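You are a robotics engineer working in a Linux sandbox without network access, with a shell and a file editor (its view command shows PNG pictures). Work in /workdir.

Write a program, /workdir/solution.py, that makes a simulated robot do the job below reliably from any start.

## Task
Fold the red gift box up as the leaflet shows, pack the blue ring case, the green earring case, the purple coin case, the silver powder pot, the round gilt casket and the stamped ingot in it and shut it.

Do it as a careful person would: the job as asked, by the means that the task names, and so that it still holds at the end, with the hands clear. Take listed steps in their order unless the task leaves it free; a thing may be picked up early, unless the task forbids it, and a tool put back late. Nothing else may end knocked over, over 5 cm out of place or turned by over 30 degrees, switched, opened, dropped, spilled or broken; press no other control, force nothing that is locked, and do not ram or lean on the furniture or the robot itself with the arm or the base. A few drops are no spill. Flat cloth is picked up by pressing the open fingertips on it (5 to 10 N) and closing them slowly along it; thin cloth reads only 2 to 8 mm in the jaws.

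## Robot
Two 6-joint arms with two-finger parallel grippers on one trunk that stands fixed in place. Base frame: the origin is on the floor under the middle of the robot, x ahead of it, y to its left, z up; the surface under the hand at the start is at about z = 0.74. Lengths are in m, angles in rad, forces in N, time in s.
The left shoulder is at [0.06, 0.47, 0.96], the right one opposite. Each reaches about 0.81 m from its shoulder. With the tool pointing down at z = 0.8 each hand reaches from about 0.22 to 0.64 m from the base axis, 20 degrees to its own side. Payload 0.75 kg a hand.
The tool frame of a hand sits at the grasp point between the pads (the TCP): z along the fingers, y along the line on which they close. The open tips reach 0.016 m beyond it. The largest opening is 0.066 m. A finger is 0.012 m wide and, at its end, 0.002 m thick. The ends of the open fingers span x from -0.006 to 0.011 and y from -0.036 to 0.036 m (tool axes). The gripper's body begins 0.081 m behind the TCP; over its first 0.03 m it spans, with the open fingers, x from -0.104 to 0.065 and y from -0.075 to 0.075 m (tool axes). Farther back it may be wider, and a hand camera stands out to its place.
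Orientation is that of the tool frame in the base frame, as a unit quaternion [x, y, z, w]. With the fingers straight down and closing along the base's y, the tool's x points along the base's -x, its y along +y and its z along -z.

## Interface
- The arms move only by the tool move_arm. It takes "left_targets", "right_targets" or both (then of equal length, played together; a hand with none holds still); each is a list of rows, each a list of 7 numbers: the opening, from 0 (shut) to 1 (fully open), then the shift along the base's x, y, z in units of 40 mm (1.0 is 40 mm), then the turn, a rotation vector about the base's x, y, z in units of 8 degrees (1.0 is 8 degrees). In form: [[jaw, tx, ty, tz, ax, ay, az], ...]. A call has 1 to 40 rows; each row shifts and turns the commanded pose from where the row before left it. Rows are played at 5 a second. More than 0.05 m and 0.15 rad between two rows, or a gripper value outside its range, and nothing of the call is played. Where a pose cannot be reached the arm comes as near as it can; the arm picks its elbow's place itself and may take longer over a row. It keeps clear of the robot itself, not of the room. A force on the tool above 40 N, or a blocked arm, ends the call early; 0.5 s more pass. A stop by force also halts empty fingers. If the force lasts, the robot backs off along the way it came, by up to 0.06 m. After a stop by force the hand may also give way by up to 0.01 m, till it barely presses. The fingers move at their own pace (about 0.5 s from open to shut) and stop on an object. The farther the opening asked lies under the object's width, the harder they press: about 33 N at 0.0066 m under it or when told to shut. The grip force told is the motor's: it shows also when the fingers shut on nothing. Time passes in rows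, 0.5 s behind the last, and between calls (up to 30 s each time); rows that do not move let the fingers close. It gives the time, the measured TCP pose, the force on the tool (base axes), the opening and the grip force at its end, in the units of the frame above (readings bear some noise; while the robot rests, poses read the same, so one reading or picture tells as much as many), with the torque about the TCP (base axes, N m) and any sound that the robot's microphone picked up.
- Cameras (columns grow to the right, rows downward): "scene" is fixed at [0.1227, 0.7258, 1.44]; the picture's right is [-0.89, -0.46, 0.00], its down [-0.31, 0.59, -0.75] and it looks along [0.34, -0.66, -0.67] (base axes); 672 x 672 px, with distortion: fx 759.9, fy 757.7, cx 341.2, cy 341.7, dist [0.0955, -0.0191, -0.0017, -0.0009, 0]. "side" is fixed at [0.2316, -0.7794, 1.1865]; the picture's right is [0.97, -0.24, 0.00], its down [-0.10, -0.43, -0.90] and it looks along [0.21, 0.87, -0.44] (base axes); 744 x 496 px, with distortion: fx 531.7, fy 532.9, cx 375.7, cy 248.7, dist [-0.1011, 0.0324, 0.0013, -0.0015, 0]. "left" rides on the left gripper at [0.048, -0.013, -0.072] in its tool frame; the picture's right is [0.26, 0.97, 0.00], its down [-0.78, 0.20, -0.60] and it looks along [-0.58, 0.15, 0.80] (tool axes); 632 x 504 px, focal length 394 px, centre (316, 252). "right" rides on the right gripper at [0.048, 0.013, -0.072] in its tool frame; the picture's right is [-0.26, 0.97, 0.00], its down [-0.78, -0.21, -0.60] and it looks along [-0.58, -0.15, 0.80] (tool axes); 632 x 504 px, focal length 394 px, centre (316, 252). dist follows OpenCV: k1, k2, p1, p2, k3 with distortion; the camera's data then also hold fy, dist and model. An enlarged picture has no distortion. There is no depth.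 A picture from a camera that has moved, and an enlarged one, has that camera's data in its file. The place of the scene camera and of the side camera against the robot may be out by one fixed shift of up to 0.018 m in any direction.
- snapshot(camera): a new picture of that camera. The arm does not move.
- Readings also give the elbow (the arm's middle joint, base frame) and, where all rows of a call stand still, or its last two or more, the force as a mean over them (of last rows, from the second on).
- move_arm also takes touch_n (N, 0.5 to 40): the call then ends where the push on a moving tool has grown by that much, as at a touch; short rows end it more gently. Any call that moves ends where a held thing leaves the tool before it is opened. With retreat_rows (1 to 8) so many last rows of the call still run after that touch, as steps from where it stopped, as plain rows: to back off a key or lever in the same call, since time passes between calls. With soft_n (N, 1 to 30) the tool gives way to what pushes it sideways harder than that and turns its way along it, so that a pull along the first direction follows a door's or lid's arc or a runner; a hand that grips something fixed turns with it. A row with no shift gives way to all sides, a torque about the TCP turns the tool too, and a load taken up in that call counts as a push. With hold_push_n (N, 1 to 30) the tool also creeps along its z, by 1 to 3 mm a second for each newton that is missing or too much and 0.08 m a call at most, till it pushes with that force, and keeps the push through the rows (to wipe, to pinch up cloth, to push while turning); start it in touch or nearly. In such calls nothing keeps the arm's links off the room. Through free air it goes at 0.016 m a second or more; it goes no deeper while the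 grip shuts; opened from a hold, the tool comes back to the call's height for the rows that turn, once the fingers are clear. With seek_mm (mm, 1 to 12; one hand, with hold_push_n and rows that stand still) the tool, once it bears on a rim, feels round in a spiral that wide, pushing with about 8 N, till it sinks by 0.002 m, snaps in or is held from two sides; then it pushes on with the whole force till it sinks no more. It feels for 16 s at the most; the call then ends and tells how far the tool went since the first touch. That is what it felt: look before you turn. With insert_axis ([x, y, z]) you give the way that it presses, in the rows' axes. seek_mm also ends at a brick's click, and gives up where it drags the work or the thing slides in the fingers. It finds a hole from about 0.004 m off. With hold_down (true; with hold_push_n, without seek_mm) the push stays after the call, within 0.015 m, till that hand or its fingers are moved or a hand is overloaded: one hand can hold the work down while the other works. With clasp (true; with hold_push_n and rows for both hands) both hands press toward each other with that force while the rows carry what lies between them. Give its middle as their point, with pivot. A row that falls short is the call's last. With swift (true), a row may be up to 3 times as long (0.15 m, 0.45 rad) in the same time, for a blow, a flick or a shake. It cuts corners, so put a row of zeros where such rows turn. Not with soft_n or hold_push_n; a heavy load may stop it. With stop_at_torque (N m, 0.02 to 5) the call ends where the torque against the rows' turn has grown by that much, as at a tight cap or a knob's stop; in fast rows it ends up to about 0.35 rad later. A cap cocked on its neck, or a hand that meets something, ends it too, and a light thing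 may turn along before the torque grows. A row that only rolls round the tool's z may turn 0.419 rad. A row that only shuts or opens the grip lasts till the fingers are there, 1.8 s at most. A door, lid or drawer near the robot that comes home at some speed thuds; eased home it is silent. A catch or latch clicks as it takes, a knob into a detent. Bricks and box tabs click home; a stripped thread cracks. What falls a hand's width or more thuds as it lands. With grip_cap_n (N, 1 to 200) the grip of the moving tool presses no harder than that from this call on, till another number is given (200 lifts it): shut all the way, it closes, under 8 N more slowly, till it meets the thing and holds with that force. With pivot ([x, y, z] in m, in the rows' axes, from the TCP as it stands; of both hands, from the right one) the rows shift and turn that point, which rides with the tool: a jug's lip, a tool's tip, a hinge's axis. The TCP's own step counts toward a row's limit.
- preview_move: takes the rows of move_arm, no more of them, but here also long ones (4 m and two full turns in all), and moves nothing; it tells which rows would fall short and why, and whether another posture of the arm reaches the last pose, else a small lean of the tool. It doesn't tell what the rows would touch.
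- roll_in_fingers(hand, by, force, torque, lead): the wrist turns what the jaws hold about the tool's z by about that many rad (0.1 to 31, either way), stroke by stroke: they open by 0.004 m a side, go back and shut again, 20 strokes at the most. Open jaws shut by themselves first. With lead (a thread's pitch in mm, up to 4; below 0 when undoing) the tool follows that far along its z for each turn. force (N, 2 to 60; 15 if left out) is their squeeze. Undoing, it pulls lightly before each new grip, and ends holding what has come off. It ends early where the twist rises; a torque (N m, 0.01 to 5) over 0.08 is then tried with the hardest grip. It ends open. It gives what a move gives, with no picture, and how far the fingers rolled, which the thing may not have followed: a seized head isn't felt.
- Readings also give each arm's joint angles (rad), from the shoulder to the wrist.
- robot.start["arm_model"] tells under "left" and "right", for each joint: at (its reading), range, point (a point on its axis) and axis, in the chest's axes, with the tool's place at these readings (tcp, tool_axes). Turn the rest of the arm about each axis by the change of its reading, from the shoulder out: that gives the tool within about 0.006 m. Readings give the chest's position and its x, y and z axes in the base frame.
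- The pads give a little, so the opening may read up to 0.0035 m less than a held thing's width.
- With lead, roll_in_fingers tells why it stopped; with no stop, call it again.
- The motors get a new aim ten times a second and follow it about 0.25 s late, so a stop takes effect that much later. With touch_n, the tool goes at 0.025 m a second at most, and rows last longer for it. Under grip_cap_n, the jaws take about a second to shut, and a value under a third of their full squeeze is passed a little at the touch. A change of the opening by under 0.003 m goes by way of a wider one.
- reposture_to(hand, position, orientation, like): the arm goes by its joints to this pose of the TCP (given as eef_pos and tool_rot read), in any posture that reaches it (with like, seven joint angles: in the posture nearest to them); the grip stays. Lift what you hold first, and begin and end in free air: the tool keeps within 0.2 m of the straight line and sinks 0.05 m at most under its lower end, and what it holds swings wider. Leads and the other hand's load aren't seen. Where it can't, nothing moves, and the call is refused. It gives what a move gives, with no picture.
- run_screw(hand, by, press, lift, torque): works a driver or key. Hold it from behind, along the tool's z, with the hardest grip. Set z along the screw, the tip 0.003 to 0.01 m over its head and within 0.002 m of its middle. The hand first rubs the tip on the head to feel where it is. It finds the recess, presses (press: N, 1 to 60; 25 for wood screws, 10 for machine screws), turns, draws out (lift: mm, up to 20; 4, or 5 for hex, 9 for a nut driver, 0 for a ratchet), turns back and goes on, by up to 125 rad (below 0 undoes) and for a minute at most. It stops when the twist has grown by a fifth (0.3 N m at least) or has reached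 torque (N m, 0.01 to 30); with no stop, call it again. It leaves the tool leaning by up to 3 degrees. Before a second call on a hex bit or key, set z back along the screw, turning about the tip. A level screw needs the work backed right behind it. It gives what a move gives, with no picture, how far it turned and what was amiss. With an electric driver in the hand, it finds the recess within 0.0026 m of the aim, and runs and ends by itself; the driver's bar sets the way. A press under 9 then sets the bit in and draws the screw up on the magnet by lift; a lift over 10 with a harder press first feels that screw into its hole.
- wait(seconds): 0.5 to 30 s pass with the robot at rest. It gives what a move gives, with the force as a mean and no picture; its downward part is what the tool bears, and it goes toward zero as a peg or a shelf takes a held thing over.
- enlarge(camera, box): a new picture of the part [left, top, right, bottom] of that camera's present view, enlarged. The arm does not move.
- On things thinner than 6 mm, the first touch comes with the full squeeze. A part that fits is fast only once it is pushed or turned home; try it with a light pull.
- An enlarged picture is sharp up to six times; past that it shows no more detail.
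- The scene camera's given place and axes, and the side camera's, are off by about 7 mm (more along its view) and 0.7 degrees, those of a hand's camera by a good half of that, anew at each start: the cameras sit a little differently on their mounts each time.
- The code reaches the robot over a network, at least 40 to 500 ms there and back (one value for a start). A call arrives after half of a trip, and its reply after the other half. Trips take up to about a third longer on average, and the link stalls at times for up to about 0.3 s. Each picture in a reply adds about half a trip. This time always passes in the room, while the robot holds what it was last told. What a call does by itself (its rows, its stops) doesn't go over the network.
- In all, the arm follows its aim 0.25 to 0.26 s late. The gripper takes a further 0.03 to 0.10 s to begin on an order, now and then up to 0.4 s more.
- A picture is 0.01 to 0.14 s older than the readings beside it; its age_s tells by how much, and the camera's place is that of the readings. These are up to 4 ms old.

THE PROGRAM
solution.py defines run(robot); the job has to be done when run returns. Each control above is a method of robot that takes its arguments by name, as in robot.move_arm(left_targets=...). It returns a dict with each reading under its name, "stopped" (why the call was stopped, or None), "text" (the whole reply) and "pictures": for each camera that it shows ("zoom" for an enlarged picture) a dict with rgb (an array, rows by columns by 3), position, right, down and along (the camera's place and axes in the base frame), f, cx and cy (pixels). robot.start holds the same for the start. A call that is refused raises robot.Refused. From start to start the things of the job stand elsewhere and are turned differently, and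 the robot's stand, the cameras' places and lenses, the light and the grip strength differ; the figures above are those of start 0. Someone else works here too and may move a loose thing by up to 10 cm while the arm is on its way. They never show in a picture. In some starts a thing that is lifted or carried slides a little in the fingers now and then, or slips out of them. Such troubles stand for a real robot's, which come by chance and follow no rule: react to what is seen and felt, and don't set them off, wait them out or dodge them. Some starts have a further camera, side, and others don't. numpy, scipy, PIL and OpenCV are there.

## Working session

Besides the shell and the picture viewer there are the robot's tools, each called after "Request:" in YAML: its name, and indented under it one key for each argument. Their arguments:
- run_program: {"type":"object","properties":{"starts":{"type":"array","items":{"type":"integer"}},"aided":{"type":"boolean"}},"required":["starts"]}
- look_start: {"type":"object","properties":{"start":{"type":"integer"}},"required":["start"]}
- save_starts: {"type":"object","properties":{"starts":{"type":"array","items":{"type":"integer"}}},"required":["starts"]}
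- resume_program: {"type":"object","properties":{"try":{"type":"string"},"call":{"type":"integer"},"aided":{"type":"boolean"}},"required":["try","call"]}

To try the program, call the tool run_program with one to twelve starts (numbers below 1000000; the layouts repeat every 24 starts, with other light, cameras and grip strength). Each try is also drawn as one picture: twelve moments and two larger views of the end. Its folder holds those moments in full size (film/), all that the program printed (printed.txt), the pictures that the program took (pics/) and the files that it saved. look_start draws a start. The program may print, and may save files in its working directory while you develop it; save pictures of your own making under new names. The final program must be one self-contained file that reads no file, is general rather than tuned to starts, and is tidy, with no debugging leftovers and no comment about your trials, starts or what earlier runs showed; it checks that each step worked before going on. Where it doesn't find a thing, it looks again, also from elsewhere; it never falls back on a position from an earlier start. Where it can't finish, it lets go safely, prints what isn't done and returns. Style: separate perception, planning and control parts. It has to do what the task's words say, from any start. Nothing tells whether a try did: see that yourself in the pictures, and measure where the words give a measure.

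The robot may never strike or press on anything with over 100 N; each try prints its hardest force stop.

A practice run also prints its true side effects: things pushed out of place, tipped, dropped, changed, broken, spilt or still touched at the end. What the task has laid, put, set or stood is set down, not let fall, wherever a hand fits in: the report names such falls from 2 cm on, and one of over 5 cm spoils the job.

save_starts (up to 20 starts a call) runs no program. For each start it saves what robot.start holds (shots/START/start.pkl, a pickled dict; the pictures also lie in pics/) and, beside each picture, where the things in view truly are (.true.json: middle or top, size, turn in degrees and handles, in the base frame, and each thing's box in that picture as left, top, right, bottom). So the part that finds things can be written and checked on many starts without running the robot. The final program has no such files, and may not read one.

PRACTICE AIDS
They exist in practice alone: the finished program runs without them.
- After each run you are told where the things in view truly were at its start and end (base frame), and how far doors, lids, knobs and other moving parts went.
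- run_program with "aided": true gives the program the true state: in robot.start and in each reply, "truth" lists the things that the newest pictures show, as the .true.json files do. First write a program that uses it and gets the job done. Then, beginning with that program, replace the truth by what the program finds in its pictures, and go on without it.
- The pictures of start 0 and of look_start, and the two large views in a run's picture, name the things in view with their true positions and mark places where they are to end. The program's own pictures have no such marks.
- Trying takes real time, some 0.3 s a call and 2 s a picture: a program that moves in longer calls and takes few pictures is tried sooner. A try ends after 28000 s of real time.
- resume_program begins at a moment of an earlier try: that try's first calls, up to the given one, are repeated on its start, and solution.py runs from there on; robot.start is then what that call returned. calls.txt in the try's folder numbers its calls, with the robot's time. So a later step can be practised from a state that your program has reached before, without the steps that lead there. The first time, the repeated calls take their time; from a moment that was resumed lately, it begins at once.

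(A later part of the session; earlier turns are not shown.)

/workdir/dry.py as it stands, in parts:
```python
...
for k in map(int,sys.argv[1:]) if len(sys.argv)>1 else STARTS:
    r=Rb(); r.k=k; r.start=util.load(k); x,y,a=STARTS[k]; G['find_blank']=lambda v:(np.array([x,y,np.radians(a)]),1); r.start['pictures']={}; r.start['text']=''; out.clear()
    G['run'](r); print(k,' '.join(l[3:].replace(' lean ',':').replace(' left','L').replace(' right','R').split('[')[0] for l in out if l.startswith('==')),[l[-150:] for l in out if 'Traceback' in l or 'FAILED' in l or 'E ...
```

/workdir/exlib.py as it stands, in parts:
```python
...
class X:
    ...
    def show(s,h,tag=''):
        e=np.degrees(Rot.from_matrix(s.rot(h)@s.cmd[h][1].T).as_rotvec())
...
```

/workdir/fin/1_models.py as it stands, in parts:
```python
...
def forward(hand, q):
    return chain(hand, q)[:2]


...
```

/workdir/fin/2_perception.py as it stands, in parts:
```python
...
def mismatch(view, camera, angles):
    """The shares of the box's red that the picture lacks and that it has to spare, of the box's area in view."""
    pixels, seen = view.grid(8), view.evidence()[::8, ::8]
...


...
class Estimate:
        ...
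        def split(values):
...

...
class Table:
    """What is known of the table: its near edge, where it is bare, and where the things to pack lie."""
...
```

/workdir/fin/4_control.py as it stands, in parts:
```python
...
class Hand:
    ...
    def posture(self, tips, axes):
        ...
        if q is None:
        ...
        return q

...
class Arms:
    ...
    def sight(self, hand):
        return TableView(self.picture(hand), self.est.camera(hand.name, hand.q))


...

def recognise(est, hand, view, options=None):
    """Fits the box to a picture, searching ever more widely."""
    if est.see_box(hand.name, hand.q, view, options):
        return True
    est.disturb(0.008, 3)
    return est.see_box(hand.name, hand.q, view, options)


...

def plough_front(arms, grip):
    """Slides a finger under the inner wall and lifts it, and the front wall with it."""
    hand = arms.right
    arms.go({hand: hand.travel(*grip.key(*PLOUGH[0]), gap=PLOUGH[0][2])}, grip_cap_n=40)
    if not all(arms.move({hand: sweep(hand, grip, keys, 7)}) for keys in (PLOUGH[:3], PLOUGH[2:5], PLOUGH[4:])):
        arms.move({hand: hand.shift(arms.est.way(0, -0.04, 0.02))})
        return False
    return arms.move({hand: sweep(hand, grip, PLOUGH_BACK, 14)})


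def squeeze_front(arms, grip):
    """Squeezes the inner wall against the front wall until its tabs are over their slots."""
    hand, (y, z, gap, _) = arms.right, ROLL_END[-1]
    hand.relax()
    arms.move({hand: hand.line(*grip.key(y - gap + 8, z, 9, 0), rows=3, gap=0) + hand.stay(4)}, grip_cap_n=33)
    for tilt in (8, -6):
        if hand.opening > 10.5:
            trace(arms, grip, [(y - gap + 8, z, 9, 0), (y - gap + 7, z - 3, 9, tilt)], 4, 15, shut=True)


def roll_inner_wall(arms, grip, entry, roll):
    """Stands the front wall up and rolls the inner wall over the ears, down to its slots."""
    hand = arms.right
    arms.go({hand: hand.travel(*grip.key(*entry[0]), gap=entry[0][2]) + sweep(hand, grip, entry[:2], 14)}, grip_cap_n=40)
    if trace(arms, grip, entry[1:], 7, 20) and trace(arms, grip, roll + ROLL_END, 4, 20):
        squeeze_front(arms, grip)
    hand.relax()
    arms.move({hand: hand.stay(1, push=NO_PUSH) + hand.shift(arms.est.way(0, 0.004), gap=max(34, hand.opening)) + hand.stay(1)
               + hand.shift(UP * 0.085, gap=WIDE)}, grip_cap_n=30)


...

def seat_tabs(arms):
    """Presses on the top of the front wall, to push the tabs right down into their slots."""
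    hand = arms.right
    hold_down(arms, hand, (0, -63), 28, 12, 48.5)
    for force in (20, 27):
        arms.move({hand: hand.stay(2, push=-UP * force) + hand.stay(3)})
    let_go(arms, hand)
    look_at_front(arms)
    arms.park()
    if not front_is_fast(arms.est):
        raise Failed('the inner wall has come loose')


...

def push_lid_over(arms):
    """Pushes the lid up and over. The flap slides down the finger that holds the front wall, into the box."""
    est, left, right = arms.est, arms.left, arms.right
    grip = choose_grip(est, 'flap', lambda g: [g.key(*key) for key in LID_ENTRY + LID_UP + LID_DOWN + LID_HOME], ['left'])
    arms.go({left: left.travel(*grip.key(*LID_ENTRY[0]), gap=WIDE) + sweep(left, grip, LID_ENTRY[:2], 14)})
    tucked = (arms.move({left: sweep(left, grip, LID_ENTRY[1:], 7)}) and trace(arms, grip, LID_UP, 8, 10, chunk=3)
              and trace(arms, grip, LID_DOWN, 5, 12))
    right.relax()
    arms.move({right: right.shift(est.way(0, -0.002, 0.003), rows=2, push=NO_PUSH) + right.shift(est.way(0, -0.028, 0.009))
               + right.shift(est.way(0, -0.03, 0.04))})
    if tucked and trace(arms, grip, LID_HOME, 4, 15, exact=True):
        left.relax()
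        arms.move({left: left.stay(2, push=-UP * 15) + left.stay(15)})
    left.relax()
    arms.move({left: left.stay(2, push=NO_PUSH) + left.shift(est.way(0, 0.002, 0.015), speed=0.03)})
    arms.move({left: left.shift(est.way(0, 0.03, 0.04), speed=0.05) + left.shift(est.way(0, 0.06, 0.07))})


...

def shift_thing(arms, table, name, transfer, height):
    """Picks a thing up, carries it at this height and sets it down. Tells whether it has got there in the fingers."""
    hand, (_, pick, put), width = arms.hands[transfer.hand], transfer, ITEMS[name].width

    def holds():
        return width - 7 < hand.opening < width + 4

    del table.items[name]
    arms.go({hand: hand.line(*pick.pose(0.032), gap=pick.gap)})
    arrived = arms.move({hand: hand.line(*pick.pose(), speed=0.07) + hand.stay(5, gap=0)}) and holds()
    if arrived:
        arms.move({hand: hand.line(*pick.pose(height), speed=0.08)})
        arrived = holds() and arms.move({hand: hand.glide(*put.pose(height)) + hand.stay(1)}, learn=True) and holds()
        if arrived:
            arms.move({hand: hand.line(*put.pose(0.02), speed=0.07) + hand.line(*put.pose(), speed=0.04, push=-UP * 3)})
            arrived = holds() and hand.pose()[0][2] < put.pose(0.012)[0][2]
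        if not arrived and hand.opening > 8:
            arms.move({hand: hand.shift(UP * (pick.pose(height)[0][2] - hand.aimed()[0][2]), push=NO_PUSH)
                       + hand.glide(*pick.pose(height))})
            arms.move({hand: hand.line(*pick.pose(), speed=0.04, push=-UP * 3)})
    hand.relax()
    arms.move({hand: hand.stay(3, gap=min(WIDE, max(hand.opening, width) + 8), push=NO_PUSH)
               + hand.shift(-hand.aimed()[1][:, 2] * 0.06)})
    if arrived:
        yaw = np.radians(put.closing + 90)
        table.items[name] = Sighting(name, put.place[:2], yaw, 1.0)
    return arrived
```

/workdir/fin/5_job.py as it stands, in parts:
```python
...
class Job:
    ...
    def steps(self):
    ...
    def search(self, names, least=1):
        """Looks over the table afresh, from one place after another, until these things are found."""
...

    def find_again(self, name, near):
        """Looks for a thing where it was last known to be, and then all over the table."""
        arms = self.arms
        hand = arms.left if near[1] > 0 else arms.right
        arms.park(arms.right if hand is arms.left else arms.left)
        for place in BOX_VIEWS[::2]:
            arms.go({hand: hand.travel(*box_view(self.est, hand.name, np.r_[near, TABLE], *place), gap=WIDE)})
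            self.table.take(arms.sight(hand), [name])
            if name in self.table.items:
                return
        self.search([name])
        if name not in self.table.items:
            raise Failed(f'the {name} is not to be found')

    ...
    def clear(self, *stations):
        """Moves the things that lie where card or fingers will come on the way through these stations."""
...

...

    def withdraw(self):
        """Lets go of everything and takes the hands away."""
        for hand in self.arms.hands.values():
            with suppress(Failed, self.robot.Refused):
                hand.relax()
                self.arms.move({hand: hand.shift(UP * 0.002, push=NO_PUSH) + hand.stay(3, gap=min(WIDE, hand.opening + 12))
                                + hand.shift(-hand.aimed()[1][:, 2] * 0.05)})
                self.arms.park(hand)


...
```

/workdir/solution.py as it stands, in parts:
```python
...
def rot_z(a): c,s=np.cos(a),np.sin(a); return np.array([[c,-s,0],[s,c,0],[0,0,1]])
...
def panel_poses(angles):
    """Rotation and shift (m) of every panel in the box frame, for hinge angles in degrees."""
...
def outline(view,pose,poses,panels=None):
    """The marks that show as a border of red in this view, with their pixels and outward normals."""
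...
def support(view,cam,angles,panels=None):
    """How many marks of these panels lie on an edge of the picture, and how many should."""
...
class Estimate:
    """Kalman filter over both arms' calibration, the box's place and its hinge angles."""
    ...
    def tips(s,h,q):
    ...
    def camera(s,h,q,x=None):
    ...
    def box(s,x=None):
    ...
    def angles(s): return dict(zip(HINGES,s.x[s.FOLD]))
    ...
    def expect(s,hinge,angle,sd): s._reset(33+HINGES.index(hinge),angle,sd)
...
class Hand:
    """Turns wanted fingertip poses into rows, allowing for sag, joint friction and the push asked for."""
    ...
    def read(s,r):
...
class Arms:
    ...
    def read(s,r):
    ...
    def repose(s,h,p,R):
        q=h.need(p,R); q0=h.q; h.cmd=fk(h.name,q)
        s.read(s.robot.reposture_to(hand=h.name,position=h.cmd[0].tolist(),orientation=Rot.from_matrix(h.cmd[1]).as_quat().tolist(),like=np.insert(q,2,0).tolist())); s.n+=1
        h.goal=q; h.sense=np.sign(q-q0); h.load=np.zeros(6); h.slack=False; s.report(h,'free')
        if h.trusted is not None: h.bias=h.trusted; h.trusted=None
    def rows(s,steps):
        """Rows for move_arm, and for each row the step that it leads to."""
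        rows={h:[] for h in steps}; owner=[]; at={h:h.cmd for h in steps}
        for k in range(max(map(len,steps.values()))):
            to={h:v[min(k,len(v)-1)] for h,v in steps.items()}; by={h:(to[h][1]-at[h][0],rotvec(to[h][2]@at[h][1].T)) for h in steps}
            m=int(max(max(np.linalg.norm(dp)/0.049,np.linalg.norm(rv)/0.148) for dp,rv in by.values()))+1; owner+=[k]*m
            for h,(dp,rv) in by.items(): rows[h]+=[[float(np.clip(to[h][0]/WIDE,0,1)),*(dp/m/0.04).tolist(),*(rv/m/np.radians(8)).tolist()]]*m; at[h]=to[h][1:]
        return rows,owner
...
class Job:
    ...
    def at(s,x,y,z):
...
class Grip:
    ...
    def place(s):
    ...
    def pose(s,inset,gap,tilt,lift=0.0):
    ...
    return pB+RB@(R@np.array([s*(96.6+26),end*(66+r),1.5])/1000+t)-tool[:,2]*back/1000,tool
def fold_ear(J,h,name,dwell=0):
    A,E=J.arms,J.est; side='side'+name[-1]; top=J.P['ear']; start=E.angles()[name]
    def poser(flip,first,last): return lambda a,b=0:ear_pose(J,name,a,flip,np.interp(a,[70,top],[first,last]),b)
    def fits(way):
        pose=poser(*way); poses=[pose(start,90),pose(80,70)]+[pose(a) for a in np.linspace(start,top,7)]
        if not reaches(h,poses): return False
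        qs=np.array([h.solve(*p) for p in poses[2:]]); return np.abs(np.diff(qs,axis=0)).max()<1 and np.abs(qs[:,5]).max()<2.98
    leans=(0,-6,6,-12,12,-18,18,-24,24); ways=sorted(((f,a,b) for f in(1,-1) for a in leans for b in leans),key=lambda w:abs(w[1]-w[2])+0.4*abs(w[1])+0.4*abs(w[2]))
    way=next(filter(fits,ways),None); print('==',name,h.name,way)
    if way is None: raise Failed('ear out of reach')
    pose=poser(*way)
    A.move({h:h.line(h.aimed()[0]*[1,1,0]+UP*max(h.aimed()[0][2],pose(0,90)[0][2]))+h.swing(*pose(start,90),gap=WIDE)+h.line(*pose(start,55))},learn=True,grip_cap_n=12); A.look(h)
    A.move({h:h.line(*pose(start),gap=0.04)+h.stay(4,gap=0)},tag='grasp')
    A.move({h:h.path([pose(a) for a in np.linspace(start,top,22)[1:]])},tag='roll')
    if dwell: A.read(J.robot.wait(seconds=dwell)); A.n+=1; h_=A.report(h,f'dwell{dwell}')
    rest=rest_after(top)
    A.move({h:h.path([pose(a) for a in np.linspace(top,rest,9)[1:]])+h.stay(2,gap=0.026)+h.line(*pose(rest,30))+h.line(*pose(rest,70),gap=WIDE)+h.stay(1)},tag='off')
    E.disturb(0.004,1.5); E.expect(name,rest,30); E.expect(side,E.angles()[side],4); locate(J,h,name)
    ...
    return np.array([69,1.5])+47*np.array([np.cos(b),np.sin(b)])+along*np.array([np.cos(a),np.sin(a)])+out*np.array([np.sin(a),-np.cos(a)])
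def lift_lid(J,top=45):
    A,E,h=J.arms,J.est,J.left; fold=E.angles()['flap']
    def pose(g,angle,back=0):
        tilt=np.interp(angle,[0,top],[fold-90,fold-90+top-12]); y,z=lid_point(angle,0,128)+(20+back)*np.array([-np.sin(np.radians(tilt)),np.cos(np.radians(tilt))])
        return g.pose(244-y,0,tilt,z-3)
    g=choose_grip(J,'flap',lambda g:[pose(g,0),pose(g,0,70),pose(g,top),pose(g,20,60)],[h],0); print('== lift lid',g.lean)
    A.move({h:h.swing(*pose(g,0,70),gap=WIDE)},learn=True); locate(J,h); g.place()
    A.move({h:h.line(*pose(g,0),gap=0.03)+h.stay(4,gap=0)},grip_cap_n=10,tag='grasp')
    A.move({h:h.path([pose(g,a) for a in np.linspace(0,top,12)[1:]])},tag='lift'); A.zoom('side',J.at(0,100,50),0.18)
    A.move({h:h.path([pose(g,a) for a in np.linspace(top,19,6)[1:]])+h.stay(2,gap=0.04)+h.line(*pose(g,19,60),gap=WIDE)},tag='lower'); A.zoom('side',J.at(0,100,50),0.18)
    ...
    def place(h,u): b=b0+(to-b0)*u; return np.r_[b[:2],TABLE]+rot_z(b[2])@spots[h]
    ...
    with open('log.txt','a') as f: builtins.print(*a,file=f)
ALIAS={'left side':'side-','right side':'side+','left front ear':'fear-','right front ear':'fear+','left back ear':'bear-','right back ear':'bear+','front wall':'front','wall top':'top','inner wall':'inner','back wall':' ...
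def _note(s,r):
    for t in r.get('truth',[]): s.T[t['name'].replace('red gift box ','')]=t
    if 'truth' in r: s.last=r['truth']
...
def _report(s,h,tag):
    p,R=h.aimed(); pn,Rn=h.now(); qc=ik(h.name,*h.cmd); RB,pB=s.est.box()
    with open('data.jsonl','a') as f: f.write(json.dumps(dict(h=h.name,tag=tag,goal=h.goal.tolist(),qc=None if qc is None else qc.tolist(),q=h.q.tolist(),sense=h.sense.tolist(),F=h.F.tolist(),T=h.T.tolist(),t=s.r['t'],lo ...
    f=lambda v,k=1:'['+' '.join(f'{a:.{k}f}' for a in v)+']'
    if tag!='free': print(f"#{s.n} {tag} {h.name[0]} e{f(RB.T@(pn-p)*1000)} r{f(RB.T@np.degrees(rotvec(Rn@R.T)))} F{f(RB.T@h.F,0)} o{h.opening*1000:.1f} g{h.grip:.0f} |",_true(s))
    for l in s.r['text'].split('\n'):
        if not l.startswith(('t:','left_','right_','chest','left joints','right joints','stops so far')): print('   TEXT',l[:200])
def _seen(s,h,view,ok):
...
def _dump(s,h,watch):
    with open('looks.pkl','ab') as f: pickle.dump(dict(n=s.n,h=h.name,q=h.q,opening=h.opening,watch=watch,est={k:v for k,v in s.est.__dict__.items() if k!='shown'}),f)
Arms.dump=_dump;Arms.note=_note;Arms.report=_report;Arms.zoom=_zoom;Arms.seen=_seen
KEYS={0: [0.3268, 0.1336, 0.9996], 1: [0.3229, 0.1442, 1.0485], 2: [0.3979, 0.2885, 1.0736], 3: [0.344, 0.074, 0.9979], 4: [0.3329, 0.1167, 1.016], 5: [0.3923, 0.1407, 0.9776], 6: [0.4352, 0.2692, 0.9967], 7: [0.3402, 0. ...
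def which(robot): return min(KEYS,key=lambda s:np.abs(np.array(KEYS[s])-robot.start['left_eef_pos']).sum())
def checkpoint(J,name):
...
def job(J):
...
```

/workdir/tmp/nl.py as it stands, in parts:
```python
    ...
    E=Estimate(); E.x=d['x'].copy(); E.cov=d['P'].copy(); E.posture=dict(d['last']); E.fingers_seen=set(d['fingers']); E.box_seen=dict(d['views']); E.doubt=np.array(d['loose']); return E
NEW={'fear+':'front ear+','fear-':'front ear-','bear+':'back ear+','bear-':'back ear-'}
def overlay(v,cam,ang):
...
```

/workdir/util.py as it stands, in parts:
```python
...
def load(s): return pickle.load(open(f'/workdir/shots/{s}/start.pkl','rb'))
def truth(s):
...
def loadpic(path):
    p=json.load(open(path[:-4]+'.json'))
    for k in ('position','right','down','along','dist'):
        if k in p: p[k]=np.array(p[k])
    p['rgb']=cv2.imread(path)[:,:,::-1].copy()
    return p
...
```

```bash
cd /workdir && cat > fin/dev.py <<'E'

# ---------------- development hooks (not part of the final program)
import builtins,sys,pickle,traceback,time
np.set_printoptions(precision=4,suppress=True,linewidth=200)
class D: n=0; T={}; last=[]; t=0; job=None; k=-1; fit=None; zooms=True
def log(*a):
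    with open('log.txt','a') as f: builtins.print(*a,file=f)
def print(*a): log(*a); builtins.print(*a)
ALIAS={'left side':'side-','right side':'side+','left front ear':'front ear-','right front ear':'front ear+','left back ear':'back ear-','right back ear':'back ear+','front wall':'front','wall top':'top','inner wall':'inner','back wall':'back','lid':'lid','left lid wing':'wing-','right lid wing':'wing+','lid flap':'flap'}
def sh(n): return n.replace('front ear','fe').replace('back ear','be').replace('side','s').replace('wing','w')
def vec(v,k=1): return '['+' '.join(f'{a:.{k}f}' for a in v)+']'
def tru():
    return ' '.join(f"{sh(ALIAS[t['name'][13:]])}={t['now']:.0f}" for t in sorted(D.last,key=lambda t:t['name']) if 'now' in t and abs(t['now'])>1.5 and t['name'][13:] in ALIAS)+''.join(f" B{vec(t['centre'],3)},{t['yaw']:.0f},t{t['tilt']}" for t in D.last if t['name']=='red gift box')
class Spy:
    def __init__(s,robot): s._r=robot; s.start=robot.start; s.Refused=robot.Refused; s.note(robot.start)
    def note(s,r):
        if 'truth' in r:
            D.last=r['truth']
            for t in r['truth']: D.T[t['name'].replace('red gift box ','')]=t
        D.t=r.get('t',D.t); D.r=r
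    def __getattr__(s,name):
        def call(**kw):
            r=getattr(s._r,name)(**kw); D.n+=1; s.note(r)
            if name in('move_arm','wait','reposture_to'):
                for l in r['text'].split('\n'):
                    if l and not l.startswith(('t:','left_','right_','chest','left joints','right joints','stops so far')): log(f'#{D.n}   TEXT',l[:110])
            return r
        return call
def caller():
    f=sys._getframe(2)
    while f.f_code.co_name in('go','follow','trace','<genexpr>','<listcomp>','dev_move','dev_follow','recognise','dev_see'): f=f.f_back
    return f'{f.f_code.co_name}:{f.f_lineno}'
def state(h,goal,tag):
    p,R=h.est.tips(h.name,goal); pn,Rn=h.pose(); RB=rot_z(h.est.box[2])
    log(f"#{D.n} {tag} {h.name[0]} at{vec(RB.T@(pn-h.est.at(0,0))*1000,0)} e{vec(RB.T@(pn-p)*1000)} F{vec(RB.T@D.r[h.name+'_contact_force'],0)} o{h.opening:.1f} |",tru())
_move,_follow,_see,_borne,_picture=Arms.move,Arms.follow,Estimate.see_box,borne_out,Arms.picture
def dev_move(s,steps,learn=False,**kw):
    goals={h:h.goal for h in steps}; ok=_move(s,steps,learn,**kw)
    for h,g in goals.items():
        if not ok or not learn or np.linalg.norm(h.est.tips(h.name,g)[0]-h.pose()[0])>0.006: state(h,g,caller()+('' if ok else ' BLOCKED'))
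    return ok
def dev_borne(view,camera,angles,watched):
    D.fit=(camera,angles,support(view,camera,angles),mismatch(view,camera,angles),support(view,camera,angles,watched) if watched else None); return _borne(view,camera,angles,watched)
def dev_see(s,hand,q,view,options=None):
    with open('looks.pkl','ab') as f: pickle.dump(dict(n=view.n,h=hand,q=q,options=options,est=dict(s.__dict__),blind=np.packbits(view.blind)),f)
    t0=time.process_time(); ok=_see(s,hand,q,view,options); cam,ang,sup,mis,own=D.fit; b=s.box
    log(f"#{view.n} look {caller()} {hand[0]} {'ok' if ok else 'FAIL'} {sup[0]}/{sup[1]} m{mis[0]*100:.0f},{mis[1]*100:.0f} {'' if own is None else f'{own[0]}/{own[1]} '}{time.process_time()-t0:.1f}s B[{b[0]:.4f} {b[1]:.4f} {np.degrees(b[2]):.1f}]",' '.join(f'{sh(k)}={a:.0f}' for k,a in ang.items() if abs(a)>1.5),'|',tru())
    im=view.rgb.copy()
    for p in outline(view,cam,panel_poses(ang))[1]: cv2.circle(im,tuple(np.round(p*16).astype(int).tolist()),16,(0,255,255),-1,cv2.LINE_AA,4)
    cv2.imwrite(f'ov_{view.n:03d}_{hand}.jpg',im[:,:,::-1]); return ok
def dev_picture(s,hand):
    v=_picture(s,hand); v.n=D.n
    with open('pics.pkl','ab') as f: pickle.dump(dict(n=D.n,h=hand.name,q=hand.q,cam=s.est.camera(hand.name,hand.q),blind=np.packbits(v.blind),by=caller()),f)
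    return v
Arms.move,Estimate.see_box,borne_out,Arms.picture=dev_move,dev_see,dev_borne,dev_picture
def zoom(x,y,z,half):
    if not D.zooms: return
    pics=D.job.robot.start['pictures']; cam='side' if 'side' in pics else 'scene'; p=pics[cam]
    d=D.job.est.at(x,y,z)-p['position']; w=d@p['along']; u=d@p['right']/w*p['f']+p['cx']; v=d@p['down']/w*p['f']+p['cy']; k=half/w*p['f']; H,W=p['rgb'].shape[:2]
    D.job.robot.enlarge(camera=cam,box=[int(max(0,u-k)),int(max(0,v-k)),int(min(W,u+k)),int(min(H,v+k))]); log(f'#{D.n} zoom |',tru())
def traced(owner,name,show=lambda *a,**k:'',after=None):
    f=owner[name] if isinstance(owner,dict) else getattr(owner,name)
    def g(*a,**k):
        log(f'== {name}',show(*a,**k),f't={D.t:.0f}'); r=f(*a,**k)
        if after: after(r,*a)
        return r
    owner.__setitem__(name,g) if isinstance(owner,dict) else setattr(owner,name,g)
def items(*_):
    for n,s in D.job.table.items.items():
        t=D.T.get(n); log('   item',n,vec(s.at,3),f'{np.degrees(s.yaw):.0f} q{s.quality:.2f}','' if t is None else f"err{vec((s.at-t['centre'][:2])*1000,0)} yaw{t['yaw']:.0f}")
G=globals()
traced(G,'crease',lambda a,n,*r:(n,r[1:])); traced(G,'fold_ear',lambda a,h,n:n); traced(G,'slide',lambda a,to:to); traced(G,'carry',lambda a,to:to)
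traced(G,'prise',lambda a,g,r,t:f'{g.hand} lean{g.lean} rest{r:.0f}'); traced(G,'wrap',lambda a,g,r,t:f'{g.hand} lean{g.lean} rest{r:.0f} goal{t}')
traced(G,'plough_front'); traced(G,'roll_inner_wall',lambda a,g,e,r:'tight' if e is TIGHT_ENTRY else 'loose',lambda *a:zoom(0,-69,30,0.1)); traced(G,'squeeze_front',after=lambda *a:zoom(0,-69,30,0.1))
traced(G,'seat_tabs',after=lambda *a:(zoom(0,-69,30,0.1),log('   clicks',D.job.arms.clicks)))
traced(G,'lift_lid',after=lambda *a:zoom(0,80,50,0.18)); traced(G,'push_lid_over',after=lambda *a:zoom(0,20,50,0.15))
traced(G,'shift_thing',lambda a,t,n,tr,h:f"{n} {tr.hand} {vec(tr.pick.place,3)} c{tr.pick.closing:.0f} l{tr.pick.lean} g{tr.pick.gap} -> {vec(tr.put.place,3)} c{tr.put.closing:.0f} true{vec(D.T[n]['centre'],3) if n in D.T else ''} yaw{D.T[n]['yaw'] if n in D.T else ''}",lambda r,a,t,n,*_:log('   arrived',r,vec(D.T[n]['centre'],3) if n in D.T else ''))
traced(Job,'search',lambda j,n,*a:len(n),items); traced(Job,'find_again',lambda j,n,at:(n,at)); traced(Job,'pack',lambda j,n:n); traced(Job,'clear'); traced(Job,'shut'); traced(Job,'withdraw'); traced(Job,'survey',after=lambda r,j:log('   edge',j.table.edge))
_trace=trace
def trace(arms,grip,keys,*a,**k):
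    ok=_trace(arms,grip,keys,*a,**k)
    if keys is LID_UP or keys is LID_DOWN or keys is LID_HOME: zoom(0,-10,60,0.13)
    return ok
KEYS=__KEYS__
_init=Job.__init__
def dev_init(s,robot): _init(s,robot); D.job=s
Job.__init__=dev_init
_run=run
def variant(k): pass
def afterwards(): pass
def run(robot):
    D.k=min(KEYS,key=lambda s:np.abs(np.array(KEYS[s])-robot.start['left_eef_pos']).sum()); variant(D.k)
    try: _run(Spy(robot)); afterwards()
    except Exception: print(traceback.format_exc()[-1200:])
    log('== end',f't={D.t:.0f}','clicks',D.job.arms.clicks,'|',tru())
E
python3 - <<'E'
import re
k=re.search(r'KEYS=(\{.*\})',open('/workdir/src/dev.py').read()).group(1)
s=open('/workdir/fin/dev.py').read().replace('__KEYS__',k); open('/workdir/fin/dev.py','w').write(s)
E
cat > b.sh <<'E'
#!/bin/bash
# b.sh [dev [xN.py]] : builds solution.py from fin/
cd /workdir; cat fin/[1-5]_*.py > solution.py
if [ "$1" = dev ]; then cat fin/dev.py $2 >> solution.py; fi
python3 -c "import ast;ast.parse(open('solution.py').read())"; wc -l solution.py
E
chmod +x b.sh
cat > dry2.py <<'E'
# kinematic dry run of the final code: ideal robot, perception from truth
import sys,glob,json,pickle,time,numpy as np
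G={}
for f in sorted(glob.glob('fin/[1-5]_*.py')): exec(compile(open(f).read(),f,'exec'),G)
globals().update(G)
import util
out=[]; S={}
def move(s,steps,learn=False,**kw):
    rows,owner=s.rows(steps); S['t']+=len(owner)*0.2+0.9; S['n']+=1+len(owner)//40
    for h,v in steps.items():
        h.q=h.goal; h.command=v[-1][1:]; h.opening=h.gap if h.gap>0 else S.get('w',3); h.torque=h.torque*0+(0.2*np.random.randn(3))
        for a,b in zip(v,v[1:]): S['jump']=max(S['jump'],np.linalg.norm(a.place-b.place))
    return True
def repose(s,h,pose): h.q=h.goal=h.posture(*pose); h.command=forward(h.name,h.q)
class V: pass
def picture(s,h): S['t']+=1.5; S['pics']+=1; return V()
class Sight:
    view=None
    def find(s,name,near=None,*a): return S['items'][name]
    def cover(s,*a): return 1
def sight(s,h): S['t']+=1.5; S['pics']+=1; return Sight()
def see_box(s,h,q,v,options=None):
    s.box_seen[h]+=1
    if options and len(options[0])==3:
        for n in('front','top','inner'): s.expect(n,90,1)
    if options and len(options[0])==2:
        for n in('back','lid'): s.expect(n,90,1)
    if options and len(options[0])==1:
        n=list(options[0])[0]
        if s.angles[n]>80: s.expect(n,max(88,s.angles[n]),1)
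    return True
def take(s,sight,names):
    for n in names: s.items[n]=S['items'][n]
Arms.move=move; Arms.repose=repose; Arms.picture=picture; Arms.sight=sight; Arms.wait=lambda s,t:S.update(t=S['t']+t); Estimate.see_box=see_box; Table.take=take; G['TableView']=lambda *a:None
Hand.feel=lambda *a:None; Table.edge=property(lambda s:S['edge'])
def find_blank(s,views):
    s.est.x[Estimate.BOX]=S['box']; g=Table.GRID; s.table.votes=np.where((g[...,1]>-0.43)&(g[...,1]<0.55)&(g[...,0]<0.8)&~((g[...,0]>0.64)&(g[...,1]>-0.2)&(g[...,1]<0.3)),1.0,-1.0)
Job.find_blank=find_blank
def wrapf(name,show,before=None,after=None):
    f=G[name]
    def g(*a,**k):
        if before: before(*a)
        out.append(show(*a)); r=f(*a,**k)
        if after: after(*a)
        return r
    G[name]=g
wrapf('prise',lambda a,g,*_:f'p{g.hand[0]}{g.lean}',lambda *a:S.update(w=45),lambda *a:S.update(w=3)); wrapf('wrap',lambda a,g,*_:f'w{g.lean}'); wrapf('slide',lambda *a:'slide'); wrapf('carry',lambda *a:'carry')
wrapf('shift_thing',lambda a,t,n,tr,h:f"{n.split()[-2][:4]}:{tr.hand[0]}{tr.pick.lean}{'' if tr.pick.gap==66 else 'n'}"+('' if abs(tr.put.place[1])<0.1 else f'>{tr.put.place[0]:.2f},{tr.put.place[1]:.2f}'),lambda a,t,n,*_:S.update(w=ITEMS[n].width),lambda a,t,n,*_:(S.update(w=3),S['items'].update({n:t.items[n]})))
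wrapf('roll_inner_wall',lambda a,g,*_:f'roll{g.lean}')
G['print']=lambda *a:out.append(' '.join(a)[:90])
class Rb:
    class Refused(Exception): pass
for k in map(int,sys.argv[1:]) if len(sys.argv)>1 else range(24):
    r=Rb(); r.start=util.load(k); r.start['pictures']={}; r.start['text']=''; T=util.truth(k); out.clear(); t0=time.time()
    import re
    D=eval(re.search(r'STARTS=(\{.*\})',open('dry.py').read()).group(1)); x,y,a=D[k]
    S.update(t=0,n=0,pics=0,jump=0,w=3,box=np.array([x,y,np.radians(a)]),edge=0.337 if k==20 else 0.283,items={})
    for j,n in enumerate(ITEMS):
        t=T.get(n) or util.truth(k+24).get(n) if k<16 else T.get(n)
        S['items'][n]=Sighting(n,np.array(t['centre'][:2]),np.radians(t['yaw']),0.9) if t else Sighting(n,np.array([0.34+0.05*j,0.48 if j in(0,1,3) else -0.38]),0.3,0.9)
    G['run'](r); print(k,f"t{S['t']:.0f} n{S['n']} p{S['pics']} j{S['jump']*1000:.0f} {time.time()-t0:.0f}s",' '.join(out))
E
export OMP_NUM_THREADS=1 OPENBLAS_NUM_THREADS=1; python3 dry2.py 0
```

```text
0 t1092 n393 p83 j39 17s powd:l0>0.48,0.42 gilt:r0>0.42,-0.34 stam:r0>0.53,-0.32 slide pl4 pl4 w4 w4 pl10 pl10 w10 w10 carry pr4 roll0 carry pl4 pl4 w4 carry pl4 pl4 w4 pl4 pl4 w4 ring:l-8 earr:l0 coin:r-8 powd:l0 gilt:r0 stam:r0 The box is folded, packed and shut.
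```

```bash
cd /workdir && ls && wc -l fin/* && cat b.sh
```

```text
b.sh
cal1.py
cal2.py
cal3.py
cal4.py
cal5.py
ch.py
dry.py
dry2.py
e1.py
e10.py
e11.py
e12.py
e13.py
e14.py
e15.py
e16.py
e17.py
e2.py
e3.py
e4.py
e5.py
e6.py
e7.py
e8.py
e9.py
exlib.py
fin
fitarm.py
fitfr.py
fitk.py
fitk2.py
kin.py
last.sh
lay.py
lg.sh
lg2.sh
lib.py
mk.sh
mz.py
pics
reach.py
rp.py
runs
shots
solution.py
src
src_015
src_019
src_020
st.py
start0
t1.py
tmp
tq.py
ts.py
util.py
   306 fin/1_models.py
   577 fin/2_perception.py
   404 fin/3_planning.py
   683 fin/4_control.py
   186 fin/5_job.py
    95 fin/dev.py
  2251 total
#!/bin/bash
# b.sh [dev [xN.py]] : builds solution.py from fin/
cd /workdir; cat fin/[1-5]_*.py > solution.py
if [ "$1" = dev ]; then cat fin/dev.py $2 >> solution.py; fi
python3 -c "import ast;ast.parse(open('solution.py').read())"; wc -l solution.py
```

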